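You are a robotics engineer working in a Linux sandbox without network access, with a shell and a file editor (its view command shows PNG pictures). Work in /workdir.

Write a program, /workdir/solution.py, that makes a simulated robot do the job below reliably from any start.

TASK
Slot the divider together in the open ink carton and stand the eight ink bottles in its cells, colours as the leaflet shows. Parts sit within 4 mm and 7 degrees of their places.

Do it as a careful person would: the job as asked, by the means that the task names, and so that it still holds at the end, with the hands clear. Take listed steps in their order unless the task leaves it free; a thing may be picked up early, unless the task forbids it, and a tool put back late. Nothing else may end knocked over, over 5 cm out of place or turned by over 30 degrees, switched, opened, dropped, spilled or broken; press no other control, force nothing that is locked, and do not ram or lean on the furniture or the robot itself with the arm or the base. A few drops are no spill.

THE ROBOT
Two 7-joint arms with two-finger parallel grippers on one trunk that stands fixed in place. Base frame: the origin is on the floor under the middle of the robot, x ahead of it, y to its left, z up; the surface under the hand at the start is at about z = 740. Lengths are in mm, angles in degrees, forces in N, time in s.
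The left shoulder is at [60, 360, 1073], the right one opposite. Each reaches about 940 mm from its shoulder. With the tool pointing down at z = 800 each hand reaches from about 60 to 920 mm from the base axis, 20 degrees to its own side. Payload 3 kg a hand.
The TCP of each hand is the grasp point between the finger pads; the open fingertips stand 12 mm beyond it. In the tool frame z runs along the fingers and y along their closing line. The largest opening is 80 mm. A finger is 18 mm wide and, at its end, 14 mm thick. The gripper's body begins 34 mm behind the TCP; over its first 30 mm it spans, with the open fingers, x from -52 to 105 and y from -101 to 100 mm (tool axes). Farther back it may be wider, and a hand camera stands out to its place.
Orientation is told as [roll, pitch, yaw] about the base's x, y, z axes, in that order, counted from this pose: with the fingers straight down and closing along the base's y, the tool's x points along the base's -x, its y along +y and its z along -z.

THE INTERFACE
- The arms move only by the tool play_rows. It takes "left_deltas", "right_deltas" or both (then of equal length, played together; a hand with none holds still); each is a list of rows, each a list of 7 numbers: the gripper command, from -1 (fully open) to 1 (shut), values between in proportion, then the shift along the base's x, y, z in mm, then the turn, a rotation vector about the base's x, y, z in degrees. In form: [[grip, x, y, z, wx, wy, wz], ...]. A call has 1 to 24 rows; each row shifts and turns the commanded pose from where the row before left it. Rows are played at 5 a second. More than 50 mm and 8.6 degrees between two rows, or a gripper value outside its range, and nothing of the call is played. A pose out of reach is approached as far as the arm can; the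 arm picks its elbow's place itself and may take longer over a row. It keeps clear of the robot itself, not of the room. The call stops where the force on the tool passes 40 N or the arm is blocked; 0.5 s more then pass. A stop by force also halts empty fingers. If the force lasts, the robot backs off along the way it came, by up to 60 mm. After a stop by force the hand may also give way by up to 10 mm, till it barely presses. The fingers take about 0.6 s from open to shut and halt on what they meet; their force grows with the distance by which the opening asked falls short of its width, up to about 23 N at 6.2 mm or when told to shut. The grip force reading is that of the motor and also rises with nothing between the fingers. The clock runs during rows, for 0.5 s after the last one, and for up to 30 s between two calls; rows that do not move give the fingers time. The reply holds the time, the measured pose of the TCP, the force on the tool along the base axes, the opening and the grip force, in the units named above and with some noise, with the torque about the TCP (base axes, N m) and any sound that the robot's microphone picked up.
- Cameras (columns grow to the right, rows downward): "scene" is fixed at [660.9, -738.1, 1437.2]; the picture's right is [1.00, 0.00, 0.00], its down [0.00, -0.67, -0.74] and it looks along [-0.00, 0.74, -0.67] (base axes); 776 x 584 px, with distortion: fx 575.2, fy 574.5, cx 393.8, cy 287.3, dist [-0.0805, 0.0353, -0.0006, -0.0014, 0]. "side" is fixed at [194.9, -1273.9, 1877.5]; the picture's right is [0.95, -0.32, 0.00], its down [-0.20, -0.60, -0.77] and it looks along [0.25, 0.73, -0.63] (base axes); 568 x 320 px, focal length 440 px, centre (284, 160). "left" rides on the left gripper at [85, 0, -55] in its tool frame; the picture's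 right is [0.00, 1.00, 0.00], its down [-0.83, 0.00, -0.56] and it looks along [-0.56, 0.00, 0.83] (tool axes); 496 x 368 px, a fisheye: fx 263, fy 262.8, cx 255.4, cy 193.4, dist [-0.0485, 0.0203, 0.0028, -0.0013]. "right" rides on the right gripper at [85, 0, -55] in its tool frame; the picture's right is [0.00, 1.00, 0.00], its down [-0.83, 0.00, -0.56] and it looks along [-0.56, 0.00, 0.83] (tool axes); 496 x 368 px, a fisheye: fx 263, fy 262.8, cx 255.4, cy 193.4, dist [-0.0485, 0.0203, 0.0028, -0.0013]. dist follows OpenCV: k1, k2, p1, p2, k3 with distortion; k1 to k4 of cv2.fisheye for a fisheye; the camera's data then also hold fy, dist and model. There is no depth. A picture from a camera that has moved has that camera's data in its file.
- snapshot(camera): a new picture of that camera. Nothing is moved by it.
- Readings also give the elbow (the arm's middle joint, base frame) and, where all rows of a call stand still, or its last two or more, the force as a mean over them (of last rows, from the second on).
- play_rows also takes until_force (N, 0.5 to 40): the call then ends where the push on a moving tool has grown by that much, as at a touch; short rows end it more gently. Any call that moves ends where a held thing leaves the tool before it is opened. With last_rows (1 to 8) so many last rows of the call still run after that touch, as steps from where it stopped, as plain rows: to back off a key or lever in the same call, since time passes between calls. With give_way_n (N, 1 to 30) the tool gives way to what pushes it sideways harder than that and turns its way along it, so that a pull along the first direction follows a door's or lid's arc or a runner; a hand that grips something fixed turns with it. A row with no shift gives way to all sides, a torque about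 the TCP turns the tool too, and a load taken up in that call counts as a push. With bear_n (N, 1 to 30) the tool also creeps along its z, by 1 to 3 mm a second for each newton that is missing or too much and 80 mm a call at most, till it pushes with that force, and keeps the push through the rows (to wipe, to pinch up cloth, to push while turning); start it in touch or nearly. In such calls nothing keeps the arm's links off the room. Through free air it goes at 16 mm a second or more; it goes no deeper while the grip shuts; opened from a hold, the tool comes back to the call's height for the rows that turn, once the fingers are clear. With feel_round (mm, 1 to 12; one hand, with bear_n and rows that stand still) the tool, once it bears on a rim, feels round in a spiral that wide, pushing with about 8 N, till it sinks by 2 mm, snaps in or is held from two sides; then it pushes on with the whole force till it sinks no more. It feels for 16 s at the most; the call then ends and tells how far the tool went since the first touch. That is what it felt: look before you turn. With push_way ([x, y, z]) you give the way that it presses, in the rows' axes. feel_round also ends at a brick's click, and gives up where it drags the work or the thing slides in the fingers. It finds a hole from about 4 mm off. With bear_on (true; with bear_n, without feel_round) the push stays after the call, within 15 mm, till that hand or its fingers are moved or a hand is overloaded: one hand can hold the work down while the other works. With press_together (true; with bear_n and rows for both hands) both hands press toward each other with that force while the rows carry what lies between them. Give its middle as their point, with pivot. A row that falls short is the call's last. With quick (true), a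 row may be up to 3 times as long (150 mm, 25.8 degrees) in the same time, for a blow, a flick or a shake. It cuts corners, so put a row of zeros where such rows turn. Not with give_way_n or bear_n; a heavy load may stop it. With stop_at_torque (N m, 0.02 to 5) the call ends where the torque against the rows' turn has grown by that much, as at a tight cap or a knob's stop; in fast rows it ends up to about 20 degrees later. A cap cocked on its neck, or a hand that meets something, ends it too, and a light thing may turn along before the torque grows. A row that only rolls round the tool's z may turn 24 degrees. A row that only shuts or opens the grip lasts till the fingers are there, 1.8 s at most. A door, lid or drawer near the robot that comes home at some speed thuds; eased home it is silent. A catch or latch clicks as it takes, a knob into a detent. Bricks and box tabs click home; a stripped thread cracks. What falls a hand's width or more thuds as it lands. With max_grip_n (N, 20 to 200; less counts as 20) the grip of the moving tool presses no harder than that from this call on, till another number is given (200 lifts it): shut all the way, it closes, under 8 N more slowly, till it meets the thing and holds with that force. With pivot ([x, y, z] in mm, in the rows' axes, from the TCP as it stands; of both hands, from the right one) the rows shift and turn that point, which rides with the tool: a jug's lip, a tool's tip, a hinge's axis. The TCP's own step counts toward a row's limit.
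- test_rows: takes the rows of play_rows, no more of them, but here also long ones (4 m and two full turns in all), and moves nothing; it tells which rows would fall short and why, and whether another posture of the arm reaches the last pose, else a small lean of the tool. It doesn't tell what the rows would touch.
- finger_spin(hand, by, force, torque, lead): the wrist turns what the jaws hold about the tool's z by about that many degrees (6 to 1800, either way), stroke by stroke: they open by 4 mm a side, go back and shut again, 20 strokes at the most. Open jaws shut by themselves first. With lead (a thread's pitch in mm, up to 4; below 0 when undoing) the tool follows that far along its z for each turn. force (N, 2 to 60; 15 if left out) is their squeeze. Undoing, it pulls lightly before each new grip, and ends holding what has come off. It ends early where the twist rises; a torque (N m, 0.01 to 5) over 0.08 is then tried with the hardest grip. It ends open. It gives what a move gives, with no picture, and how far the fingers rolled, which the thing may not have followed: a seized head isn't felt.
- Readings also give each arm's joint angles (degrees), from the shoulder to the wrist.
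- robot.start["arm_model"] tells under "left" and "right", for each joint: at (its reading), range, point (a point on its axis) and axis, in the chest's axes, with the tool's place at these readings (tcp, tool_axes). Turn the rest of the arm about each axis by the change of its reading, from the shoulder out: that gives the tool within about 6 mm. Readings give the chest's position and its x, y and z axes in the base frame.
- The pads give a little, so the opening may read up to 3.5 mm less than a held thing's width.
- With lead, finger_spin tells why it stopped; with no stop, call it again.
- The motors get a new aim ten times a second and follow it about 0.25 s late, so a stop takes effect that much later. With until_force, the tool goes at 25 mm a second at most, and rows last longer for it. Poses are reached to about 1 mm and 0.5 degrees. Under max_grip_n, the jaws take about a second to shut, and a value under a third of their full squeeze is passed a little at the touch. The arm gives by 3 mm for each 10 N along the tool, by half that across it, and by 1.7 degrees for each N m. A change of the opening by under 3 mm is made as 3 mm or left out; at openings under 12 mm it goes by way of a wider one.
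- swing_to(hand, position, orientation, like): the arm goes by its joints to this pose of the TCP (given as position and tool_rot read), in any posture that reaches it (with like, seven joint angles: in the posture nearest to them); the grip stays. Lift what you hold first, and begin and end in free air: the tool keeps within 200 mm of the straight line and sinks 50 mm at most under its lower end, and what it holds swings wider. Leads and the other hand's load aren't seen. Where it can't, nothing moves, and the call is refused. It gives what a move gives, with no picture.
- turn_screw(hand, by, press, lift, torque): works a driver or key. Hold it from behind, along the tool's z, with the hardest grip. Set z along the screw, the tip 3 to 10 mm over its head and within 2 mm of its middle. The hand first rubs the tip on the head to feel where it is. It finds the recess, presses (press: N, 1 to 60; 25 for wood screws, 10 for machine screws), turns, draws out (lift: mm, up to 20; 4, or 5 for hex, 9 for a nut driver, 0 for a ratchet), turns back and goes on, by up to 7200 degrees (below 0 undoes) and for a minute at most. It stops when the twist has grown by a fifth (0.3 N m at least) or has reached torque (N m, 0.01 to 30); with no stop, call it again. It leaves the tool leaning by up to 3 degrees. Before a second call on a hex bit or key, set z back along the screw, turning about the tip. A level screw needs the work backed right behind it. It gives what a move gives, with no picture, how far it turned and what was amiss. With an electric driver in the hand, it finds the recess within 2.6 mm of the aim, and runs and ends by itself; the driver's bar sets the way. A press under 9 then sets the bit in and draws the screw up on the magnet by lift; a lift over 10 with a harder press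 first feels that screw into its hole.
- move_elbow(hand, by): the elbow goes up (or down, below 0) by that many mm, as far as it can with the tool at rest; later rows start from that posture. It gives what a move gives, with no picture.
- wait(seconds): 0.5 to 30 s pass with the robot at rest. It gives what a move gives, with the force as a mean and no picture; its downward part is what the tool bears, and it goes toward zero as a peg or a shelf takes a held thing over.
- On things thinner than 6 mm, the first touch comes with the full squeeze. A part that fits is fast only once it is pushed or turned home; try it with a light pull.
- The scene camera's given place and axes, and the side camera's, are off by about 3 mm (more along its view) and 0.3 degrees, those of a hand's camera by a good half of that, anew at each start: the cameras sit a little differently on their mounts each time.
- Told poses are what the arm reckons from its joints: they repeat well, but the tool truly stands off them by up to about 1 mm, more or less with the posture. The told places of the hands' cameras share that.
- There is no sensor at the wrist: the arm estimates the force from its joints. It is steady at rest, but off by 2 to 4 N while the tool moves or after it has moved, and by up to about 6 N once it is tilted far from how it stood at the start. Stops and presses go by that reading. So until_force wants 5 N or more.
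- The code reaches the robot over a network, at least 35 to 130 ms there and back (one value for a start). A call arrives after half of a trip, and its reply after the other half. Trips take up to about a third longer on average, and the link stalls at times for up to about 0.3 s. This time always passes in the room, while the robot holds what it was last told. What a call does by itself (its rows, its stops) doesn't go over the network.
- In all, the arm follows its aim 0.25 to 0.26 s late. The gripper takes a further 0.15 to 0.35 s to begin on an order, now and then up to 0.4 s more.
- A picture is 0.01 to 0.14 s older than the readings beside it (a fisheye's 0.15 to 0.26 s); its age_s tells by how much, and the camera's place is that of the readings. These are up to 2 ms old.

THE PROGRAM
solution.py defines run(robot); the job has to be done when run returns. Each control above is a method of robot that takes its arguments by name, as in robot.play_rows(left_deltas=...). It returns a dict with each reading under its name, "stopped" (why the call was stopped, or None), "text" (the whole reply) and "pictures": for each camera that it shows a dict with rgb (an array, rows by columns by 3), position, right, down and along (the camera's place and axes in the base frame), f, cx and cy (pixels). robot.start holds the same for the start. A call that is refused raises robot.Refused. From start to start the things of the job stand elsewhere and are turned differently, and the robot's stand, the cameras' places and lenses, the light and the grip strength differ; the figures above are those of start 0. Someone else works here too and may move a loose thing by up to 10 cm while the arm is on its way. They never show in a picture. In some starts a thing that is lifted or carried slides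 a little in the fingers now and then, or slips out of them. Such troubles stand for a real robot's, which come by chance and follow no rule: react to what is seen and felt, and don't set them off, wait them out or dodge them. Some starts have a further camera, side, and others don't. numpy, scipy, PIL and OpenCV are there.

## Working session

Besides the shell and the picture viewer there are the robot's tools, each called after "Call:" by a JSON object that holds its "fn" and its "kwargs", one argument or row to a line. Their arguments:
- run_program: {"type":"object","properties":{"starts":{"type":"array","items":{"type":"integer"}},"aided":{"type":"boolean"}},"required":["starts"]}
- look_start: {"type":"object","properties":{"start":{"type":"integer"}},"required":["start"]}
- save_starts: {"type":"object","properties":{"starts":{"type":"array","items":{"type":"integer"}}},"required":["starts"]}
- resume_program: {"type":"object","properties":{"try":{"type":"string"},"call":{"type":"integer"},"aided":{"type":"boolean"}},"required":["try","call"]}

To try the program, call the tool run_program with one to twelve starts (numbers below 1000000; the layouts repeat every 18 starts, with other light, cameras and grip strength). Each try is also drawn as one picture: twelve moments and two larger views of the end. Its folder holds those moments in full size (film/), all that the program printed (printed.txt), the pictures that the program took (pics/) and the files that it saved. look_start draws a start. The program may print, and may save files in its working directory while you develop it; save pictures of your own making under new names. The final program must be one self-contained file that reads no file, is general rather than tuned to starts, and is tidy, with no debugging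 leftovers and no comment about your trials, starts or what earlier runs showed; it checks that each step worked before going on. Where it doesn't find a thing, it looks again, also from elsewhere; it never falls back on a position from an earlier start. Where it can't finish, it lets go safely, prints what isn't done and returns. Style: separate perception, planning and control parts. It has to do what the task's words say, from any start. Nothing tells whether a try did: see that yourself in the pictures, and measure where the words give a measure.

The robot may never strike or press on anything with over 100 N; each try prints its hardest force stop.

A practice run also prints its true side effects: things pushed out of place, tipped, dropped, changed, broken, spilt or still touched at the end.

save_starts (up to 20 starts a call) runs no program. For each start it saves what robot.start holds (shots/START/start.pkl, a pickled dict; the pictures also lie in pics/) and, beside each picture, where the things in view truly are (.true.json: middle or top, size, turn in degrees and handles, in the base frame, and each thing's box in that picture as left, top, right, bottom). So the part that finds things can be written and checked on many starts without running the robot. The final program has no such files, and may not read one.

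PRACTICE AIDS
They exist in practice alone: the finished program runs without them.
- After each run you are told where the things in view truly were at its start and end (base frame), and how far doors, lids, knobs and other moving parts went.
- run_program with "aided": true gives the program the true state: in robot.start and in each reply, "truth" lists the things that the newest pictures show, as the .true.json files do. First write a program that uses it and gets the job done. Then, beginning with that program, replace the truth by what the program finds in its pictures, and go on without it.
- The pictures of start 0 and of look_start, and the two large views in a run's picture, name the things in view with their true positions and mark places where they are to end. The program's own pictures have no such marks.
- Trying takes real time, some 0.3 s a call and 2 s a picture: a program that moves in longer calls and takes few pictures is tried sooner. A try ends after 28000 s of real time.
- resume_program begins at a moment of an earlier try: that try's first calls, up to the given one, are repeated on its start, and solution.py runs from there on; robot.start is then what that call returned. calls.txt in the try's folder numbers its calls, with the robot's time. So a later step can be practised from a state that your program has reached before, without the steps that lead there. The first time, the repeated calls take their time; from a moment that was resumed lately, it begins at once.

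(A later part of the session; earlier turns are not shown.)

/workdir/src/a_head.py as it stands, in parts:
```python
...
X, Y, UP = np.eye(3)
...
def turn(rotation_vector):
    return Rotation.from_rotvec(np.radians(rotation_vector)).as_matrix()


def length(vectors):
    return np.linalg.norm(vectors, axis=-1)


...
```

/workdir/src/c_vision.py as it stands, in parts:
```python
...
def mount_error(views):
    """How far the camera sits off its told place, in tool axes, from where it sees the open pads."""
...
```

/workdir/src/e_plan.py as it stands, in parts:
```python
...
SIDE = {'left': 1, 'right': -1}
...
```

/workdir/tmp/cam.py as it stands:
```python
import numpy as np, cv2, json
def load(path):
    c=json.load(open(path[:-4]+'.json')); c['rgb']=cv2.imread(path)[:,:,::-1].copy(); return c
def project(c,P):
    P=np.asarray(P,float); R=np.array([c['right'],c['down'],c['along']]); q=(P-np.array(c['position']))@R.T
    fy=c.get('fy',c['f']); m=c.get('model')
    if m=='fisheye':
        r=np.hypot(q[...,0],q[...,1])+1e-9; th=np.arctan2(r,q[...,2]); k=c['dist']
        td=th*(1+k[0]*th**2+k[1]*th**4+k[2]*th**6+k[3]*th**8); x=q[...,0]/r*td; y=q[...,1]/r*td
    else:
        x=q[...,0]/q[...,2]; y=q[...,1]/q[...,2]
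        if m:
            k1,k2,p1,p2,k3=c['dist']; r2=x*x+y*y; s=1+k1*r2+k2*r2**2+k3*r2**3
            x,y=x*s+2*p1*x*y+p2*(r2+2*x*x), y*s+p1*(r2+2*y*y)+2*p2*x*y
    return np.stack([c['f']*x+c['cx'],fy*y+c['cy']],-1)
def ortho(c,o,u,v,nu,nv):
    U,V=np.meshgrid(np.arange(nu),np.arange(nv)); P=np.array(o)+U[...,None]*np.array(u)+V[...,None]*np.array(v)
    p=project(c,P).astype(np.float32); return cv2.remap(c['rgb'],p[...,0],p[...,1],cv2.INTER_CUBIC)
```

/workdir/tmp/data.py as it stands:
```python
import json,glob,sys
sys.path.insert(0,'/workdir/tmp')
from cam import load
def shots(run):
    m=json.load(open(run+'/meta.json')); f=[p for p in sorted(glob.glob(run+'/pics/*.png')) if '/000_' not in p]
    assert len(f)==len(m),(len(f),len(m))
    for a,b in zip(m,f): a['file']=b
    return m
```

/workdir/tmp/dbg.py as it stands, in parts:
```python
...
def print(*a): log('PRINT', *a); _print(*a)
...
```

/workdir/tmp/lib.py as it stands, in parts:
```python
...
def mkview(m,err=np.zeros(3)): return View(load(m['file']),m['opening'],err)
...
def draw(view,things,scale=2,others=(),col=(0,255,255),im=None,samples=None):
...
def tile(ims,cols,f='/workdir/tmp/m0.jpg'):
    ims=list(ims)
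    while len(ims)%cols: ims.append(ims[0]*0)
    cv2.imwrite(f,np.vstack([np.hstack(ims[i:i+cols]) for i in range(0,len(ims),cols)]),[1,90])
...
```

Call:
{"fn": "run_program", "kwargs": {
  "starts": [0,3,5,6,9,10,12,14,15,16,17,13],
  "aided": true
}}

```text
start 0: the program ran to its end; ended at 393 s after 281 calls; force stops 0; side effects: none; picture: runs/012_start0/film.png
truly, at the start (base frame, mm): open ink carton middle [765.0, -24.0, 767.0], turned -1.0 degrees; long divider strip middle [679.0, 244.0, 772.0], turned -76.0 degrees; short divider strip middle [533.0, 207.0, 772.0], turned -76.0 degrees; short divider strip middle [582.0, 220.0, 772.0], turned -76.0 degrees; short divider strip middle [630.0, 232.0, 772.0], turned -76.0 degrees; black stencil ink bottle middle [693.0, -120.0, 783.0], turned 127.0 degrees; black stencil ink bottle middle [721.0, -358.0, 783.0], turned 25.0 degrees; blue stencil ink bottle middle [835.0, -258.0, 783.0], turned 118.0 degrees; blue stencil ink bottle middle [539.0, -132.0, 783.0], turned -143.0 degrees; red stencil ink bottle middle [628.0, 16.0, 783.0], turned 112.0 degrees; red stencil ink bottle middle [568.0, -399.0, 783.0], turned 51.0 degrees; green stencil ink bottle middle [658.0, -209.0, 783.0], turned -62.0 degrees; green stencil ink bottle middle [788.0, 66.0, 783.0], turned -59.0 degrees; strip rack middle [606.0, 226.0, 751.0], turned -76.0 degrees
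truly, at the end (base frame, mm): open ink carton middle [760.0, -22.0, 767.0], turned -1.0 degrees; long divider strip middle [760.0, -22.0, 768.0], turned -1.0 degrees; short divider strip middle [760.0, -22.0, 768.0], turned -91.0 degrees; short divider strip middle [720.0, -21.0, 768.0], turned -91.0 degrees; short divider strip middle [800.0, -23.0, 768.0], turned -91.0 degrees; black stencil ink bottle middle [693.0, -120.0, 783.0], turned 127.0 degrees; black stencil ink bottle middle [721.0, -358.0, 783.0], turned 25.0 degrees; blue stencil ink bottle middle [835.0, -258.0, 783.0], turned 118.0 degrees; blue stencil ink bottle middle [539.0, -132.0, 783.0], turned -143.0 degrees; red stencil ink bottle middle [628.0, 16.0, 783.0], turned 112.0 degrees; red stencil ink bottle middle [568.0, -399.0, 783.0], turned 51.0 degrees; green stencil ink bottle middle [658.0, -209.0, 783.0], turned -62.0 degrees; green stencil ink bottle middle [788.0, 66.0, 783.0], turned -59.0 degrees
cannot see the short strip in its place; looking round again
no way found to bring the next part to its place; looking round again
no way found to bring the next part to its place; looking round again
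no way found to bring the next part to its place; looking round again
not done: short strip, green bottle, red bottle, blue bottle, black bottle, blue bottle, black bottle, green bottle, red bottle

start 3: the program ran to its end; ended at 378 s after 293 calls; force stops 0; side effects: none; picture: runs/012_start3/film.png
truly, at the start (base frame, mm): open ink carton middle [560.0, -27.0, 767.0], turned 20.0 degrees; long divider strip middle [618.0, 306.0, 772.0], turned -73.0 degrees; short divider strip middle [474.0, 262.0, 772.0], turned -73.0 degrees; short divider strip middle [522.0, 276.0, 772.0], turned -73.0 degrees; short divider strip middle [570.0, 291.0, 772.0], turned -73.0 degrees; black stencil ink bottle middle [632.0, -412.0, 783.0], turned 126.0 degrees; black stencil ink bottle middle [466.0, -214.0, 783.0], turned -134.0 degrees; blue stencil ink bottle middle [560.0, -132.0, 783.0], turned 164.0 degrees; blue stencil ink bottle middle [446.0, -139.0, 783.0], turned -122.0 degrees; red stencil ink bottle middle [759.0, -23.0, 783.0], turned -139.0 degrees; red stencil ink bottle middle [720.0, -105.0, 783.0], turned -117.0 degrees; green stencil ink bottle middle [775.0, -304.0, 783.0], turned 97.0 degrees; green stencil ink bottle middle [350.0, -161.0, 783.0], turned -115.0 degrees; strip rack middle [546.0, 284.0, 751.0], turned -73.0 degrees; ink pack leaflet middle [912.0, -29.0, 873.0], turned -90.0 degrees
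truly, at the end (base frame, mm): open ink carton middle [562.0, -27.0, 767.0], turned 20.0 degrees; long divider strip middle [561.0, -27.0, 768.0], turned 19.0 degrees; short divider strip middle [561.0, -27.0, 768.0], turned -71.0 degrees; short divider strip middle [599.0, -14.0, 768.0], turned -70.0 degrees; short divider strip middle [524.0, -40.0, 768.0], turned -70.0 degrees; black stencil ink bottle middle [574.0, -1.0, 787.0], turned 100.0 degrees; black stencil ink bottle middle [512.0, -66.0, 787.0], turned -114.0 degrees; blue stencil ink bottle middle [612.0, 11.0, 787.0], turned -132.0 degrees; blue stencil ink bottle middle [549.0, -52.0, 787.0], turned -117.0 degrees; red stencil ink bottle middle [587.0, -39.0, 787.0], turned -135.0 degrees; red stencil ink bottle middle [499.0, -28.0, 787.0], turned -68.0 degrees; green stencil ink bottle middle [624.0, -26.0, 787.0], turned 133.0 degrees; green stencil ink bottle middle [536.0, -14.0, 787.0], turned -81.0 degrees; strip rack middle [546.0, 284.0, 751.0], turned -73.0 degrees
done

start 5: the program ran to its end; ended at 430 s after 331 calls; force stops 0; side effects: none; picture: runs/012_start5/film.png
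truly, at the start (base frame, mm): open ink carton middle [417.0, -261.0, 767.0], turned 146.0 degrees; long divider strip middle [640.0, 144.0, 772.0], turned -100.0 degrees; short divider strip middle [492.0, 169.0, 772.0], turned -100.0 degrees; short divider strip middle [541.0, 161.0, 772.0], turned -100.0 degrees; short divider strip middle [590.0, 152.0, 772.0], turned -100.0 degrees; black stencil ink bottle middle [658.0, -327.0, 783.0], turned 26.0 degrees; black stencil ink bottle middle [449.0, -89.0, 783.0], turned -53.0 degrees; blue stencil ink bottle middle [695.0, -86.0, 783.0], turned -174.0 degrees; blue stencil ink bottle middle [555.0, -360.0, 783.0], turned -142.0 degrees; red stencil ink bottle middle [629.0, -125.0, 783.0], turned -149.0 degrees; red stencil ink bottle middle [547.0, -447.0, 783.0], turned 26.0 degrees; green stencil ink bottle middle [719.0, -499.0, 783.0], turned -134.0 degrees; green stencil ink bottle middle [534.0, 30.0, 783.0], turned -9.0 degrees; strip rack middle [566.0, 157.0, 751.0], turned -100.0 degrees
truly, at the end (base frame, mm): open ink carton middle [413.0, -259.0, 767.0], turned 146.0 degrees; long divider strip middle [413.0, -259.0, 768.0], turned -33.0 degrees; short divider strip middle [413.0, -259.0, 768.0], turned -125.0 degrees; short divider strip middle [379.0, -237.0, 768.0], turned -124.0 degrees; short divider strip middle [446.0, -281.0, 768.0], turned -122.0 degrees; black stencil ink bottle middle [474.0, -276.0, 787.0], turned 7.0 degrees; black stencil ink bottle middle [383.0, -264.0, 787.0], turned -88.0 degrees; blue stencil ink bottle middle [352.0, -243.0, 787.0], turned 93.0 degrees; blue stencil ink bottle middle [439.0, -254.0, 787.0], turned -161.0 degrees; red stencil ink bottle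 middle [452.0, -309.0, 787.0], turned -63.0 degrees; red stencil ink bottle middle [409.0, -232.0, 787.0], turned 23.0 degrees; green stencil ink bottle middle [418.0, -287.0, 787.0], turned -108.0 degrees; green stencil ink bottle middle [373.0, -210.0, 787.0], turned -42.0 degrees
cannot see the short strip in its place; looking round again
done

start 6: the program ran to its end; ended at 415 s after 327 calls; force stops 0; side effects: none; picture: runs/012_start6/film.png
truly, at the start (base frame, mm): open ink carton middle [444.0, 21.0, 767.0], turned 1.0 degrees; long divider strip middle [663.0, 262.0, 772.0], turned -65.0 degrees; short divider strip middle [527.0, 198.0, 772.0], turned -65.0 degrees; short divider strip middle [573.0, 219.0, 772.0], turned -65.0 degrees; short divider strip middle [618.0, 241.0, 772.0], turned -65.0 degrees; black stencil ink bottle middle [714.0, -290.0, 783.0], turned -161.0 degrees; black stencil ink bottle middle [755.0, -32.0, 783.0], turned -121.0 degrees; blue stencil ink bottle middle [670.0, -398.0, 783.0], turned 32.0 degrees; blue stencil ink bottle middle [744.0, -454.0, 783.0], turned 30.0 degrees; red stencil ink bottle middle [699.0, 45.0, 783.0], turned 140.0 degrees; red stencil ink bottle middle [452.0, -104.0, 783.0], turned -169.0 degrees; green stencil ink bottle middle [378.0, -173.0, 783.0], turned -76.0 degrees; green stencil ink bottle middle [632.0, 31.0, 783.0], turned -103.0 degrees; strip rack middle [595.0, 230.0, 751.0], turned -65.0 degrees
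truly, at the end (base frame, mm): open ink carton middle [440.0, 20.0, 767.0], turned 1.0 degrees; long divider strip middle [440.0, 20.0, 768.0], turned 1.0 degrees; short divider strip middle [440.0, 20.0, 768.0], turned -89.0 degrees; short divider strip middle [480.0, 21.0, 768.0], turned -89.0 degrees; short divider strip middle [399.0, 20.0, 768.0], turned -90.0 degrees; black stencil ink bottle middle [459.0, 41.0, 787.0], turned -115.0 degrees; black stencil ink bottle middle [380.0, -2.0, 787.0], turned -135.0 degrees; blue stencil ink bottle middle [421.0, -1.0, 787.0], turned 49.0 degrees; blue stencil ink bottle middle [499.0, 42.0, 787.0], turned 122.0 degrees; red stencil ink bottle middle [460.0, 1.0, 787.0], turned 155.0 degrees; red stencil ink bottle middle [379.0, 38.0, 787.0], turned -153.0 degrees; green stencil ink bottle middle [420.0, 39.0, 787.0], turned 63.0 degrees; green stencil ink bottle middle [500.0, 2.0, 787.0], turned -118.0 degrees
the green bottle slipped out of the right hand; looking round again
done

start 9: the program ran to its end; ended at 445 s after 339 calls; force stops 0; side effects: none; picture: runs/012_start9/film.png
truly, at the start (base frame, mm): open ink carton middle [504.0, 128.0, 767.0], turned -61.0 degrees; long divider strip middle [681.0, 300.0, 772.0], turned -109.0 degrees; short divider strip middle [539.0, 349.0, 772.0], turned -109.0 degrees; short divider strip middle [587.0, 332.0, 772.0], turned -109.0 degrees; short divider strip middle [634.0, 316.0, 772.0], turned -109.0 degrees; black stencil ink bottle middle [611.0, -44.0, 783.0], turned -87.0 degrees; black stencil ink bottle middle [443.0, -302.0, 783.0], turned -158.0 degrees; blue stencil ink bottle middle [685.0, -111.0, 783.0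], turned 140.0 degrees; blue stencil ink bottle middle [386.0, -146.0, 783.0], turned -106.0 degrees; red stencil ink bottle middle [739.0, -13.0, 783.0], turned 35.0 degrees; red stencil ink bottle middle [602.0, -169.0, 783.0], turned 132.0 degrees; green stencil ink bottle middle [699.0, -175.0, 783.0], turned 97.0 degrees; green stencil ink bottle middle [489.0, -103.0, 783.0], turned -118.0 degrees; strip rack middle [610.0, 324.0, 751.0], turned -109.0 degrees; ink pack leaflet middle [915.0, 79.0, 873.0], turned -84.0 degrees
truly, at the end (base frame, mm): open ink carton middle [505.0, 129.0, 767.0], turned -61.0 degrees; long divider strip middle [504.0, 129.0, 768.0], turned 119.0 degrees; short divider strip middle [504.0, 129.0, 768.0], turned -151.0 degrees; short divider strip middle [485.0, 164.0, 768.0], turned -151.0 degrees; short divider strip middle [524.0, 94.0, 768.0], turned -151.0 degrees; black stencil ink bottle middle [552.0, 87.0, 787.0], turned -14.0 degrees; black stencil ink bottle middle [477.0, 137.0, 787.0], turned -99.0 degrees; blue stencil ink bottle middle [458.0, 172.0, 787.0], turned 125.0 degrees; blue stencil ink bottle middle [531.0, 121.0, 787.0], turned -32.0 degrees; red stencil ink bottle middle [512.0, 155.0, 787.0], turned 109.0 degrees; red stencil ink bottle middle [516.0, 68.0, 787.0], turned -168.0 degrees; green stencil ink bottle middle [497.0, 102.0, 787.0], turned 154.0 degrees; green stencil ink bottle middle [493.0, 191.0, 787.0], turned -89.0 degrees; strip rack middle [610.0, 324.0, 751.0], turned -109.0 degrees
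cannot see the short strip in its place; looking round again
done

start 10: the program ran to its end; ended at 519 s after 397 calls; force stops 0; side effects: none; picture: runs/012_start10/film.png
truly, at the start (base frame, mm): open ink carton middle [543.0, 102.0, 767.0], turned 115.0 degrees; long divider strip middle [607.0, 347.0, 772.0], turned -86.0 degrees; short divider strip middle [457.0, 338.0, 772.0], turned -86.0 degrees; short divider strip middle [507.0, 341.0, 772.0], turned -86.0 degrees; short divider strip middle [557.0, 344.0, 772.0], turned -86.0 degrees; black stencil ink bottle middle [623.0, -105.0, 783.0], turned 116.0 degrees; black stencil ink bottle middle [736.0, -130.0, 783.0], turned 0.0 degrees; blue stencil ink bottle middle [493.0, -80.0, 783.0], turned -85.0 degrees; blue stencil ink bottle middle [668.0, 228.0, 783.0], turned -31.0 degrees; red stencil ink bottle middle [642.0, -404.0, 783.0], turned 153.0 degrees; red stencil ink bottle middle [538.0, -207.0, 783.0], turned 3.0 degrees; green stencil ink bottle middle [382.0, -275.0, 783.0], turned -107.0 degrees; green stencil ink bottle middle [824.0, -229.0, 783.0], turned -78.0 degrees; strip rack middle [532.0, 343.0, 751.0], turned -86.0 degrees; ink pack leaflet middle [824.0, 125.0, 873.0], turned -95.0 degrees
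truly, at the end (base frame, mm): open ink carton middle [543.0, 103.0, 767.0], turned 115.0 degrees; long divider strip middle [543.0, 103.0, 768.0], turned -65.0 degrees; short divider strip middle [543.0, 103.0, 768.0], turned 25.0 degrees; short divider strip middle [526.0, 139.0, 768.0], turned 25.0 degrees; short divider strip middle [560.0, 67.0, 768.0], turned 25.0 degrees; black stencil ink bottle middle [517.0, 112.0, 787.0], turned 147.0 degrees; black stencil ink bottle middle [587.0, 56.0, 787.0], turned 86.0 degrees; blue stencil ink bottle middle [569.0, 93.0, 787.0], turned -16.0 degrees; blue stencil ink bottle middle [499.0, 148.0, 787.0], turned -4.0 degrees; red stencil ink bottle middle [551.0, 41.0, 787.0], turned -137.0 degrees; red stencil ink bottle middle [553.0, 128.0, 787.0], turned 89.0 degrees; green stencil ink bottle middle [536.0, 165.0, 787.0], turned -68.0 degrees; green stencil ink bottle middle [534.0, 76.0, 787.0], turned -24.0 degrees; strip rack middle [532.0, 343.0, 751.0], turned -86.0 degrees
cannot see the short strip in its place; looking round again
the black bottle slipped out of the right hand; looking round again
the black bottle slipped out of the right hand; looking round again
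done

start 12: the program ran to its end; ended at 457 s after 340 calls; force stops 0; side effects: none; picture: runs/012_start12/film.png
truly, at the start (base frame, mm): open ink carton middle [772.0, 162.0, 767.0], turned 153.0 degrees; long divider strip middle [853.0, 410.0, 772.0], turned -73.0 degrees; short divider strip middle [709.0, 366.0, 772.0], turned -73.0 degrees; short divider strip middle [757.0, 381.0, 772.0], turned -73.0 degrees; short divider strip middle [805.0, 395.0, 772.0], turned -73.0 degrees; black stencil ink bottle middle [820.0, -333.0, 783.0], turned -54.0 degrees; black stencil ink bottle middle [777.0, -49.0, 783.0], turned 170.0 degrees; blue stencil ink bottle middle [687.0, -99.0, 783.0], turned -142.0 degrees; blue stencil ink bottle middle [526.0, -189.0, 783.0], turned 80.0 degrees; red stencil ink bottle middle [660.0, 13.0, 783.0], turned -106.0 degrees; red stencil ink bottle middle [626.0, -267.0, 783.0], turned 150.0 degrees; green stencil ink bottle middle [774.0, -114.0, 783.0], turned -70.0 degrees; green stencil ink bottle middle [549.0, -90.0, 783.0], turned -87.0 degrees
truly, at the end (base frame, mm): open ink carton middle [776.0, 162.0, 767.0], turned 153.0 degrees; long divider strip middle [776.0, 162.0, 768.0], turned -26.0 degrees; short divider strip middle [776.0, 163.0, 768.0], turned 64.0 degrees; short divider strip middle [740.0, 180.0, 768.0], turned 63.0 degrees; short divider strip middle [812.0, 144.0, 768.0], turned 68.0 degrees; black stencil ink bottle middle [749.0, 154.0, 787.0], turned 24.0 degrees; black stencil ink bottle middle [838.0, 153.0, 787.0], turned -171.0 degrees; blue stencil ink bottle middle [803.0, 171.0, 787.0], turned -123.0 degrees; blue stencil ink bottle middle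 [713.0, 172.0, 787.0], turned 173.0 degrees; red stencil ink bottle middle [766.0, 189.0, 787.0], turned -88.0 degrees; red stencil ink bottle middle [821.0, 118.0, 787.0], turned -147.0 degrees; green stencil ink bottle middle [785.0, 136.0, 787.0], turned 24.0 degrees; green stencil ink bottle middle [732.0, 207.0, 787.0], turned -53.0 degrees
done

start 14: the program ran to its end; ended at 550 s after 420 calls; force stops 0; side effects: none; picture: runs/012_start14/film.png
truly, at the start (base frame, mm): open ink carton middle [645.0, -46.0, 767.0], turned -6.0 degrees; long divider strip middle [589.0, 166.0, 772.0], turned -123.0 degrees; short divider strip middle [463.0, 247.0, 772.0], turned -123.0 degrees; short divider strip middle [505.0, 220.0, 772.0], turned -123.0 degrees; short divider strip middle [547.0, 193.0, 772.0], turned -123.0 degrees; black stencil ink bottle middle [515.0, 42.0, 783.0], turned -95.0 degrees; black stencil ink bottle middle [675.0, -430.0, 783.0], turned -65.0 degrees; blue stencil ink bottle middle [900.0, -301.0, 783.0], turned -110.0 degrees; blue stencil ink bottle middle [592.0, -264.0, 783.0], turned 135.0 degrees; red stencil ink bottle middle [653.0, -528.0, 783.0], turned 12.0 degrees; red stencil ink bottle middle [703.0, -195.0, 783.0], turned 61.0 degrees; green stencil ink bottle middle [577.0, -392.0, 783.0], turned 121.0 degrees; green stencil ink bottle middle [843.0, -414.0, 783.0], turned -100.0 degrees; ink pack leaflet middle [895.0, -31.0, 873.0], turned -91.0 degrees; strip rack middle [526.0, 207.0, 751.0], turned -123.0 degrees
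truly, at the end (base frame, mm): open ink carton middle [643.0, -45.0, 767.0], turned -5.0 degrees; long divider strip middle [643.0, -45.0, 768.0], turned 175.0 degrees; short divider strip middle [643.0, -46.0, 768.0], turned 85.0 degrees; short divider strip middle [603.0, -42.0, 768.0], turned 87.0 degrees; short divider strip middle [683.0, -49.0, 768.0], turned 85.0 degrees; black stencil ink bottle middle [621.0, -63.0, 787.0], turned -101.0 degrees; black stencil ink bottle middle [705.0, -30.0, 787.0], turned -55.0 degrees; blue stencil ink bottle middle [582.0, -59.0, 787.0], turned -85.0 degrees; blue stencil ink bottle middle [665.0, -27.0, 787.0], turned 129.0 degrees; red stencil ink bottle middle [701.0, -70.0, 787.0], turned -23.0 degrees; red stencil ink bottle middle [626.0, -24.0, 787.0], turned 56.0 degrees; green stencil ink bottle middle [586.0, -20.0, 787.0], turned 161.0 degrees; green stencil ink bottle middle [662.0, -67.0, 787.0], turned -62.0 degrees
cannot see the short strip in its place; looking round again
the short strip met something on its way down; looking round again
done

start 15: the program ran to its end; ended at 424 s after 341 calls; force stops 0; side effects: none; picture: runs/012_start15/film.png
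truly, at the start (base frame, mm): open ink carton middle [647.0, -49.0, 767.0], turned -85.0 degrees; long divider strip middle [777.0, 212.0, 772.0], turned -125.0 degrees; short divider strip middle [654.0, 297.0, 772.0], turned -125.0 degrees; short divider strip middle [695.0, 269.0, 772.0], turned -125.0 degrees; short divider strip middle [736.0, 240.0, 772.0], turned -125.0 degrees; black stencil ink bottle middle [557.0, 51.0, 783.0], turned 49.0 degrees; black stencil ink bottle middle [656.0, -223.0, 783.0], turned 143.0 degrees; blue stencil ink bottle middle [779.0, -326.0, 783.0], turned -32.0 degrees; blue stencil ink bottle middle [780.0, -391.0, 783.0], turned -78.0 degrees; red stencil ink bottle middle [571.0, -350.0, 783.0], turned -20.0 degrees; red stencil ink bottle middle [739.0, -200.0, 783.0], turned -59.0 degrees; green stencil ink bottle middle [455.0, -54.0, 783.0], turned 133.0 degrees; green stencil ink bottle middle [799.0, -85.0, 783.0], turned 86.0 degrees; strip rack middle [715.0, 254.0, 751.0], turned -125.0 degrees; ink pack leaflet middle [975.0, 59.0, 873.0], turned -89.0 degrees
truly, at the end (base frame, mm): open ink carton middle [647.0, -50.0, 767.0], turned -85.0 degrees; long divider strip middle [647.0, -50.0, 768.0], turned 96.0 degrees; short divider strip middle [647.0, -50.0, 768.0], turned -174.0 degrees; short divider strip middle [644.0, -11.0, 768.0], turned -174.0 degrees; short divider strip middle [651.0, -90.0, 768.0], turned -172.0 degrees; black stencil ink bottle middle [625.0, -32.0, 787.0], turned 45.0 degrees; black stencil ink bottle middle [672.0, -106.0, 787.0], turned -152.0 degrees; blue stencil ink bottle middle [668.0, -68.0, 787.0], turned 2.0 degrees; blue stencil ink bottle middle [621.0,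 8.0, 787.0], turned -74.0 degrees; red stencil ink bottle middle [665.0, -29.0, 787.0], turned 61.0 degrees; red stencil ink bottle middle [633.0, -112.0, 787.0], turned -25.0 degrees; green stencil ink bottle middle [661.0, 13.0, 787.0], turned 154.0 degrees; green stencil ink bottle middle [629.0, -72.0, 787.0], turned 122.0 degrees
the black bottle slipped out of the right hand; looking round again
done

start 16: the program ran to its end; ended at 499 s after 376 calls; force stops 0; side effects: none; picture: runs/012_start16/film.png
truly, at the start (base frame, mm): open ink carton middle [528.0, -15.0, 767.0], turned 120.0 degrees; long divider strip middle [640.0, 228.0, 772.0], turned -70.0 degrees; short divider strip middle [499.0, 177.0, 772.0], turned -70.0 degrees; short divider strip middle [546.0, 194.0, 772.0], turned -70.0 degrees; short divider strip middle [593.0, 211.0, 772.0], turned -70.0 degrees; black stencil ink bottle middle [915.0, -260.0, 783.0], turned 101.0 degrees; black stencil ink bottle middle [731.0, -41.0, 783.0], turned -1.0 degrees; blue stencil ink bottle middle [598.0, -254.0, 783.0], turned -34.0 degrees; blue stencil ink bottle middle [865.0, 43.0, 783.0], turned 22.0 degrees; red stencil ink bottle middle [686.0, -207.0, 783.0], turned -157.0 degrees; red stencil ink bottle middle [549.0, -430.0, 783.0], turned -158.0 degrees; green stencil ink bottle middle [772.0, -250.0, 783.0], turned -57.0 degrees; green stencil ink bottle middle [826.0, -352.0, 783.0], turned 32.0 degrees; strip rack middle [570.0, 202.0, 751.0], turned -70.0 degrees
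truly, at the end (base frame, mm): open ink carton middle [529.0, -14.0, 767.0], turned 120.0 degrees; long divider strip middle [529.0, -13.0, 768.0], turned -60.0 degrees; short divider strip middle [529.0, -13.0, 768.0], turned 30.0 degrees; short divider strip middle [509.0, 21.0, 768.0], turned 30.0 degrees; short divider strip middle [549.0, -48.0, 768.0], turned 29.0 degrees; black stencil ink bottle middle [502.0, -7.0, 787.0], turned 160.0 degrees; black stencil ink bottle middle [576.0, -55.0, 787.0], turned 73.0 degrees; blue stencil ink bottle middle [557.0, -21.0, 787.0], turned 56.0 degrees; blue stencil ink bottle middle [483.0, 28.0, 787.0], turned 51.0 degrees; red stencil ink bottle middle [537.0, 13.0, 787.0], turned -66.0 degrees; red stencil ink bottle middle [542.0, -75.0, 787.0], turned -69.0 degrees; green stencil ink bottle middle [523.0, -41.0, 787.0], turned 2.0 degrees; green stencil ink bottle middle [517.0, 48.0, 787.0], turned 77.0 degrees
cannot see the short strip in its place; looking round again
cannot see the short strip in its place; looking round again
done

start 17: the program ran to its end; ended at 432 s after 331 calls; force stops 0; side effects: none; picture: runs/012_start17/film.png
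truly, at the start (base frame, mm): open ink carton middle [613.0, -4.0, 767.0], turned -98.0 degrees; long divider strip middle [687.0, 191.0, 772.0], turned -108.0 degrees; short divider strip middle [544.0, 236.0, 772.0], turned -108.0 degrees; short divider strip middle [591.0, 221.0, 772.0], turned -108.0 degrees; short divider strip middle [639.0, 206.0, 772.0], turned -108.0 degrees; black stencil ink bottle middle [705.0, -422.0, 783.0], turned -1.0 degrees; black stencil ink bottle middle [733.0, -95.0, 783.0], turned 120.0 degrees; blue stencil ink bottle middle [664.0, -203.0, 783.0], turned 156.0 degrees; blue stencil ink bottle middle [790.0, -185.0, 783.0], turned 170.0 degrees; red stencil ink bottle middle [649.0, -283.0, 783.0], turned -55.0 degrees; red stencil ink bottle middle [759.0, -294.0, 783.0], turned 151.0 degrees; green stencil ink bottle middle [516.0, -361.0, 783.0], turned 127.0 degrees; green stencil ink bottle middle [815.0, -363.0, 783.0], turned -112.0 degrees; strip rack middle [615.0, 214.0, 751.0], turned -108.0 degrees
truly, at the end (base frame, mm): open ink carton middle [615.0, -3.0, 767.0], turned -98.0 degrees; long divider strip middle [615.0, -3.0, 768.0], turned -98.0 degrees; short divider strip middle [609.0, -43.0, 768.0], turned -8.0 degrees; short divider strip middle [621.0, 37.0, 768.0], turned -8.0 degrees; short divider strip middle [615.0, -3.0, 768.0], turned -8.0 degrees; black stencil ink bottle middle [625.0, -66.0, 787.0], turned 66.0 degrees; black stencil ink bottle middle [597.0, 20.0, 787.0], turned 141.0 degrees; blue stencil ink bottle middle [633.0, -25.0, 787.0], turned -152.0 degrees; blue stencil ink bottle middle [603.0, 59.0, 787.0], turned 147.0 degrees; red stencil ink bottle middle [586.0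, -59.0, 787.0], turned -34.0 degrees; red stencil ink bottle middle [638.0, 15.0, 787.0], turned -142.0 degrees; green stencil ink bottle middle [593.0, -20.0, 787.0], turned 146.0 degrees; green stencil ink bottle middle [644.0, 54.0, 787.0], turned -75.0 degrees
the green bottle slipped out of the right hand; looking round again
done

start 13: the program ran to its end; ended at 272 s after 209 calls; force stops 0; side effects: none; picture: runs/012_start13/film.png
truly, at the start (base frame, mm): open ink carton middle [590.0, -170.0, 767.0], turned -167.0 degrees; long divider strip middle [644.0, 119.0, 772.0], turned -111.0 degrees; short divider strip middle [504.0, 172.0, 772.0], turned -111.0 degrees; short divider strip middle [551.0, 154.0, 772.0], turned -111.0 degrees; short divider strip middle [598.0, 137.0, 772.0], turned -111.0 degrees; black stencil ink bottle middle [637.0, -503.0, 783.0], turned -112.0 degrees; black stencil ink bottle middle [603.0, -45.0, 783.0], turned 9.0 degrees; blue stencil ink bottle middle [645.0, -426.0, 783.0], turned -33.0 degrees; blue stencil ink bottle middle [725.0, -304.0, 783.0], turned 29.0 degrees; red stencil ink bottle middle [591.0, -288.0, 783.0], turned -172.0 degrees; red stencil ink bottle middle [443.0, -201.0, 783.0], turned 164.0 degrees; green stencil ink bottle middle [571.0, -374.0, 783.0], turned 115.0 degrees; green stencil ink bottle middle [651.0, -359.0, 783.0], turned 132.0 degrees; strip rack middle [574.0, 146.0, 751.0], turned -111.0 degrees; ink pack leaflet middle [887.0, -77.0, 873.0], turned -92.0 degrees
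truly, at the end (base frame, mm): open ink carton middle [588.0, -171.0, 767.0], turned -167.0 degrees; long divider strip middle [587.0, -171.0, 768.0], turned 14.0 degrees; short divider strip middle [588.0, -171.0, 768.0], turned -77.0 degrees; short divider strip middle [626.0, -162.0, 768.0], turned -76.0 degrees; short divider strip middle [618.0, 129.0, 763.0], turned -111.0 degrees; black stencil ink bottle middle [637.0, -503.0, 783.0], turned -112.0 degrees; black stencil ink bottle middle [603.0, -45.0, 783.0], turned 9.0 degrees; blue stencil ink bottle middle [645.0, -426.0, 783.0], turned -33.0 degrees; blue stencil ink bottle middle [725.0, -304.0, 783.0], turned 29.0 degrees; red stencil ink bottle middle [591.0, -288.0, 783.0], turned -172.0 degrees; red stencil ink bottle middle [443.0, -201.0, 783.0], turned 164.0 degrees; green stencil ink bottle middle [571.0, -374.0, 783.0], turned 115.0 degrees; green stencil ink bottle middle [651.0, -359.0, 783.0], turned 132.0 degrees
cannot see the short strip in its place; looking round again
the short strip slipped out of the left hand; looking round again
the left hand missed the short strip; looking round again
the left hand missed the short strip; looking round again
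not done: short strip, green bottle, red bottle, blue bottle, black bottle, blue bottle, black bottle, green bottle, red bottle
```

```bash
cd /workdir
for s in 0 3 5 6 9 10 12 13 14 15 16 17; do echo "== $s $(tail -1 runs/012_start$s/log.txt)"; grep -E "STOP|lower False|cannot follow|REFUSED" runs/012_start$s/log.txt | sed 's/stopped in row//; s/the commanded pose is now the measured one//' | cut -c1-170; grep -A3 STOP runs/012_start$s/log.txt | grep -o "TRUTH.*" | sed 's/\(long \|short\) [^;]* t0;* *//g'; grep -E "seated (short|long)" runs/012_start$s/log.txt | awk '{printf "%s%s %s%s%s%s | ", substr($3,1,1), substr($5,1,1), $6, $7,$8,$9}'; echo; done
```

```text
== 0  393.1 END real 389.92 cpu 49.50
lT 0.72[-0.0,0.5,0.1] | sT 0.69[-0.0,-0.0,2.5] | sT 0.77[0.5,-0.0,0.8] | sF 0.79[-1.0,0.0,-6.3] | sF 0.70[-0.5,0.0,3.8] | sF 0.70[-0.5,-0.0,3.5] | sF 0.74[-0.5,0.0,3.6] | 
== 3  378.1 END real 391.96 cpu 10.88
lT 0.59[0.0,-0.1,1.4] | sT 0.70[-0.5,-0.0,0.3] | sT 0.69[0.4,0.0,0.5] | sT 0.72[0.2,0.0,0.6] | 
== 5  429.8 END real 448.55 cpu 18.30
lT 0.66[0.0,0.1,0.6] | sT 0.73[-0.9,0.0,3.2] | sF 0.73[-0.3,-0.0,4.2] | sT 0.63[-0.0,0.0,0.9] | sF 0.17[-2.6,-0.0,3.0] | sT 0.70[-1.3,0.0,2.7] | 
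== 6  414.9 END real 434.83 cpu 14.52
 320.6   STOP  6 (right hand): the held thing left the tool;  since grasp 3.60 [29.6, 144.5, 102.6]
lT 0.69[-0.0,-0.1,-0.1] | sT 0.69[0.5,0.0,0.3] | sT 0.72[0.3,0.0,0.4] | sT 0.71[0.6,-0.0,0.4] | 
== 9  445.3 END real 452.09 cpu 18.07
lT 0.68[-0.0,-0.2,0.6] | sT 0.71[-0.4,0.0,2.6] | sF 0.67[0.1,0.0,3.6] | sT 0.71[0.4,-0.0,0.8] | sF 0.20[3.9,-0.0,3.3] | sT 0.81[0.2,-0.0,-0.6] | 
== 10  518.5 END real 493.26 cpu 23.44
 356.0   STOP  5 (right hand): the held thing left the tool;  since grasp 1.50 [-0.5, 0.3, 68.7]
 398.9   STOP  5 (right hand): the held thing left the tool;  since grasp 1.60 [0.5, 0.7, 77.3]
TRUTH short [560, 67, 768] y25 t1
TRUTH short [560, 67, 768] y25 t1
lT 0.55[0.0,-0.7,0.7] | sT 0.60[-0.2,0.0,3.1] | sF 0.67[0.6,0.0,3.6] | sT 0.67[0.7,-0.0,0.6] | sF 0.16[2.9,0.0,3.5] | sT 0.58[-1.3,-0.0,2.9] | 
== 12  457.0 END real 453.22 cpu 14.05
lT 0.54[-0.0,-0.2,2.2] | sT 0.70[-0.2,-0.0,1.0] | sT 0.66[0.1,0.0,1.4] | sT 0.67[-0.1,0.0,1.5] | 
== 13  271.8 END real 261.34 cpu 20.92
 178.6   STOP  5 (left hand): the held thing left the tool;  since grasp 1.60 [-1.4, 0.9, 83.5]
TRUTH short [588, -171, 768] y-77 t1; short [626, -162, 768] y-76 t1; short [618, 129, 763] y-111 t90
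lT 0.57[0.0,-0.0,0.8] | sF 0.66[-1.0,-0.0,3.4] | sT 0.68[0.4,0.0,2.9] | sF 0.22[3.6,0.0,3.2] | sF 0.16[0.5,0.0,3.1] | sT 0.63[0.4,0.0,3.3] | 
== 14  549.6 END real 574.65 cpu 33.81
 211.8   lower False [1.0, -0.3, 31.2]
 219.4   lower False [0.5, 0.5, 31.5]
 225.0   lower False [0.6, -0.4, 31.5]
 230.7   lower False [0.3, -0.1, 31.4]
 238.8   lower False [1.1, -0.1, 31.3]
 244.4   lower False [1.0, -0.5, 31.3]
 256.6   lower False [-0.2, -0.5, 12.9]
lT 0.62[-0.0,-0.3,0.4] | sT 0.79[-0.9,0.0,2.9] | sF 0.73[-0.6,0.0,3.7] | sF 0.78[-0.8,0.0,3.7] | sF 0.23[5.5,0.0,3.1] | sT 0.76[0.2,0.0,3.4] | sF 0.22[2.0,-0.0,3.1] | sT 0.77[-1.0,0.0,2.0] | 
== 15  424.1 END real 435.22 cpu 15.52
 298.8   STOP  4 (right hand): the held thing left the tool;  since grasp 1.40 [-0.9, -0.5, 64.8]
TRUTH short [647, -50, 768] y-174 t1; 
lT 0.74[0.0,0.0,1.4] | sT 0.68[-0.1,-0.0,0.4] | sT 0.70[-0.5,-0.0,0.7] | sT 0.71[0.6,-0.0,0.5] | 
== 16  499.0 END real 477.31 cpu 26.58
lT 0.69[-0.0,-0.3,0.6] | sT 0.72[-0.9,0.0,2.8] | sF 0.70[-0.3,-0.0,3.9] | sT 0.71[-0.3,-0.0,0.5] | sF 0.15[-2.4,-0.0,3.4] | sF 0.69[-1.8,-0.0,3.2] | sT 0.65[-0.5,0.0,0.4] | 
== 17  431.7 END real 437.26 cpu 14.75
 171.9   STOP  10 (right hand): the held thing left the tool;  since grasp 4.80 [99.3, 321.8, 102.4]
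lT 0.76[-0.0,-0.1,-0.4] | sT 0.68[0.3,0.0,0.2] | sT 0.71[0.3,0.0,0.1] | sT 0.72[0.1,-0.0,0.5] | 
```

```bash
cd /workdir && cat > tmp/ev13.py <<'E'
import sys; sys.path.insert(0,'tmp')
from lib import *
for r in sys.argv[1:]:
    m=shots('/workdir/runs/'+r); prev=None; out=[]
    for i,x in enumerate(m):
        c=[t for t in x['truth'] if 'carton' in t['name']]
        if not c: continue
        c=c[0]; p=np.array(c['centre'][:2],float)
        if prev is not None and length(p-prev)>1.5: out.append(f"{i}:{x['tag']} {((np.r_[p-prev,0])@turn(c['yaw']*UP))[:2].round(1)}")
        prev=p
    print(r,*out)
E
python3 tmp/ev13.py 012_start{0,3,5,6,9,10,12,13,14,15,16,17}; sed -n 9,24p runs/012_start0/log.txt | cut -c1-170; sed -n 9,22p runs/012_start6/log.txt | cut -c1-170
```

```text
012_start0 14:look_closely [-2.  1.] 24:look_closely [-3.  -0.1]
012_start3
012_start5 14:look_closely [2.5 1.7] 19:look_closely [3.6 0. ]
012_start6 14:look_closely [-3.  -0.9]
012_start9 14:look_closely [ 2.2 -0.1] 32:look_closely [-3.6 -0.3]
012_start10 32:look_closely [ 1.8 -0.8]
012_start12 24:look_closely [-1.8 -0.9]
012_start13 27:look_closely [2.2 0.5]
012_start14 19:look_closely [-2.  -0.2]
012_start15 24:look_closely [2.1 0.8]
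012_start16
012_start17 27:look_round [-2.1  0.7]
  20.1 SURVEY 6 unseen [] carto 765,-26 y-2; rack 607,225 y104; leafl 926,-13 y-87; long  679,243 y104; short 534,207 y104; short 631,231 y104; short 582,219 y104; green 
  20.1 TAKE long strip left cost 22 [674.6, 262.7, 792.0] y-76 p-10 -> [744.7, -25.7, 788.0] y-2 p-10
  26.4   pic 6 take
  26.4   track rack 0.54 [-0.8, -1.3, 0.0] 0.03 err [-0.2, -2.0, 12.0] tilt 0
  38.4   grasped 3.00
  44.0   pic 7 look_past_load
  44.0   TRUTH long  [765, -24, 870] y-2 t0; short [534, 207, 772] y-76 t0; short [582, 220, 772] y-76 t0; short [631, 232, 772] y-76 t0
  44.0   track carton 0.81 [0.5, 0.9, 0.1] 0.23 err [0.2, -1.4, -3.9] tilt 0
  46.4   pic 8 look_past_load
  46.4   track carton 0.75 [0.0, -0.5, -0.1] -0.06 err [0.3, -1.8, -4.0] tilt 0
  53.2   lower True [0.4, -0.1, 0.2]
  62.5   pic 9 look_closely
  62.5   track carton 0.88 [-0.5, 0.7, -0.7] -0.01 err [-0.2, -1.1, -4.8] tilt 0
  66.1   pic 10 look_closely
  66.1   track carton 0.80 [-0.3, -0.4, 0.3] 0.03 err [-0.5, -1.6, -4.4] tilt 0
  66.1   seated long strip True 0.72 [-0.0, 0.5, 0.1] err [-0.5, -1.1, -1.3] tilt 0
  19.9 SURVEY 6 unseen [] carto 442,20 y-179; rack 593,230 y115; leafl 825,35 y-87; long  661,262 y115; short 525,198 y115; short 616,241 y115; short 571,219 y115; green 
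  19.9 TAKE long strip left cost 4 [661.1, 262.1, 792.0] y-65 p0 -> [442.0, 19.8, 788.0] y1 p0
  26.0   pic 6 take
  26.0   track rack 0.61 [-0.2, -0.2, 0.0] 0.02 err [-1.9, -0.1, 12.0] tilt 0
  31.0   grasped 2.70
  35.7   pic 7 look_past_load
  35.7   TRUTH long  [444, 20, 864] y1 t0; short [527, 198, 772] y-65 t0; short [573, 219, 772] y-65 t0; short [618, 241, 772] y-65 t0
  35.7   track carton 0.82 [0.9, 1.4, -0.1] -0.01 err [-1.0, 0.3, -4.1] tilt 0
  37.4   pic 8 look_past_load
  37.4   track carton 0.74 [-0.6, -0.4, 0.2] -0.08 err [-1.7, -0.1, -3.9] tilt 0
  46.0   lower True [0.6, 0.4, 6.0]
  53.9   pic 9 look_closely
  53.9   track carton 0.81 [0.0, 0.3, -0.4] 0.06 err [-1.6, 0.2, -4.4] tilt 0
  57.4   pic 10 look_closely
```

```bash
cd /workdir && cat > tmp/ev14.py <<'E'
import sys; sys.path.insert(0,'tmp')
from lib import *
ims=[]
for r,ii in (('012_start6',(13,14)),('012_start5',(13,14,18,19)),('012_start0',(23,24,25))):
    m=shots('/workdir/runs/'+r); E={h:mount_error([mkview(x) for x in m[:6] if x['cam']==h]) for h in SIDE}
    for i in ii:
        x=m[i]; v=mkview(x,E[x['cam']]); ims.append(draw(v,[],1))
        print(r,i,x['tag'],x['cam'],v.tool.position.round(1),[(t['name'][:5],t['centre'],t['yaw'],t['tilt']) for t in x['truth'] if 'carton' in t['name'] or 'divider' in t['name'] and abs(t['centre'][2]-772)>1])
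tile(ims,3)
E
python3 tmp/ev14.py; grep -n -A14 "TAKE short" runs/012_start6/log.txt | head -16 | cut -c1-150; grep -n "play_rows\|snapshot" runs/012_start6/calls.txt | sed -n 45,75p | cut -c1-150
```

```text
012_start6 13 look_past_load left [443.2  21.6 845.9] [('open ', [444.0, 21.0, 767.0], 1.0, 0), ('long ', [444.0, 21.0, 768.0], 1.0, 0), ('short', [445.0, 21.0, 826.0], -89.0, 0)]
012_start6 14 look_closely left [442.5  20.2 888.8] [('open ', [441.0, 20.0, 767.0], 1.0, 0), ('long ', [440.0, 20.0, 768.0], 1.0, 0), ('short', [440.0, 21.0, 768.0], -90.0, 0)]
012_start5 13 look_past_load left [ 416.8 -261.5  845.3] [('open ', [418.0, -261.0, 767.0], 146.0, 0), ('long ', [418.0, -261.0, 768.0], -34.0, 0), ('short', [416.0, -261.0, 825.0], -123.0, 0)]
012_start5 14 look_closely left [ 417.3 -262.   887.5] [('open ', [415.0, -261.0, 767.0], 146.0, 0), ('long ', [415.0, -260.0, 768.0], -34.0, 0), ('short', [415.0, -260.0, 768.0], -124.0, 0)]
012_start5 18 look_past_load left [ 380.7 -239.5  844. ] [('open ', [415.0, -261.0, 767.0], 146.0, 0), ('long ', [415.0, -260.0, 768.0], -34.0, 0), ('short', [415.0, -260.0, 768.0], -124.0, 0), ('short', [380.0, -238.0, 825.0], -124.0, 0)]
012_start5 19 look_closely left [ 414.8 -262.5  888.5] [('open ', [412.0, -259.0, 767.0], 146.0, 0), ('long ', [412.0, -259.0, 768.0], -34.0, 0), ('short', [412.0, -259.0, 768.0], -124.0, 0), ('short', [379.0, -237.0, 768.0], -124.0, 0)]
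012_start0 23 look_past_load right [802.5 -22.  845.9] [('open ', [763.0, -22.0, 767.0], -1.0, 0), ('long ', [764.0, -22.0, 768.0], -1.0, 0), ('short', [764.0, -22.0, 768.0], -91.0, 1), ('short', [724.0, -22.0, 768.0], -91.0, 0), ('short', [803.0, -23.0, 827.0], -92.0, 1)]
012_start0 24 look_closely right [762.3 -20.8 887.5] [('open ', [760.0, -22.0, 767.0], -1.0, 0), ('long ', [760.0, -22.0, 768.0], -1.0, 0), ('short', [760.0, -22.0, 768.0], -91.0, 0), ('short', [720.0, -21.0, 768.0], -91.0, 1), ('short', [800.0, -23.0, 768.0], -91.0, 0)]
012_start0 25 look_closely right [759.2 -21.9 888.4] [('open ', [760.0, -22.0, 767.0], -1.0, 0), ('long ', [760.0, -22.0, 768.0], -1.0, 0), ('short', [760.0, -22.0, 768.0], -91.0, 0), ('short', [720.0, -21.0, 768.0], -91.0, 1), ('short', [800.0, -23.0, 768.0], -91.0, 0)]
25:  57.4 TAKE short strip left cost 2 [525.3, 197.9, 792.0] y-65 p0 -> [442.6, 20.9, 804.4] y-89 p0
26-  59.7   pic 11 take
27-  59.7   track rack 0.68 [0.2, 0.3, 0.0] 0.14 err [-1.7, 0.2, 12.0] tilt 0
28-  65.5   grasped 2.40
29-  69.3   pic 12 look_past_load
30-  69.3   track carton 0.82 [0.2, -0.1, -0.2] 0.38 err [-1.2, -0.2, -4.3] tilt 0
31-  71.0   pic 13 look_past_load
32-  71.0   track carton 0.80 [-0.4, -0.3, 0.1] -0.06 err [-1.6, -0.5, -4.2] tilt 0
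33-  74.9   lower True [0.7, -0.1, 0.4]
34-  81.3   pic 14 look_closely
35-  81.3   track carton 0.83 [-3.7, -0.2, -0.3] -0.11 err [-2.3, 0.3, -4.5] tilt 0
36-  84.9   pic 15 look_closely
37-  84.9   track carton 0.86 [0.2, -0.1, 0.3] -0.22 err [-2.1, 0.2, -4.2] tilt 0
38-  84.9   seated short strip True 0.69 [0.5, 0.0, 0.3] err [-1.6, -0.8, -0.8] tilt 0
39:  84.9 TAKE short strip left cost 2 [570.7, 219.5, 792.0] y-65 p0 -> [478.9, 20.8, 804.3] y-89 p0
40-  87.3   pic 16 take
59:59 69.4 s snapshot
60:60 71.0 s play_rows
61:61 71.1 s snapshot
62:62 72.1 s play_rows
63:63 74.9 s play_rows
64:64 76.1 s play_rows
65:65 78.0 s play_rows
67:67 81.3 s play_rows
68:68 81.4 s snapshot
70:70 84.9 s play_rows
71:71 85.0 s snapshot
73:73 87.3 s play_rows
74:74 87.4 s snapshot
75:75 88.4 s play_rows
76:76 91.2 s play_rows
77:77 92.2 s play_rows
78:78 93.2 s play_rows
79:79 94.2 s play_rows
80:80 95.4 s play_rows
82:82 97.2 s play_rows
83:83 99.4 s play_rows
84:84 99.5 s snapshot
85:85 101.1 s play_rows
86:86 101.2 s snapshot
87:87 102.2 s play_rows
88:88 105.0 s play_rows
89:89 106.1 s play_rows
90:90 108.1 s play_rows
92:92 111.2 s play_rows
93:93 111.2 s snapshot
95:95 114.7 s play_rows
```

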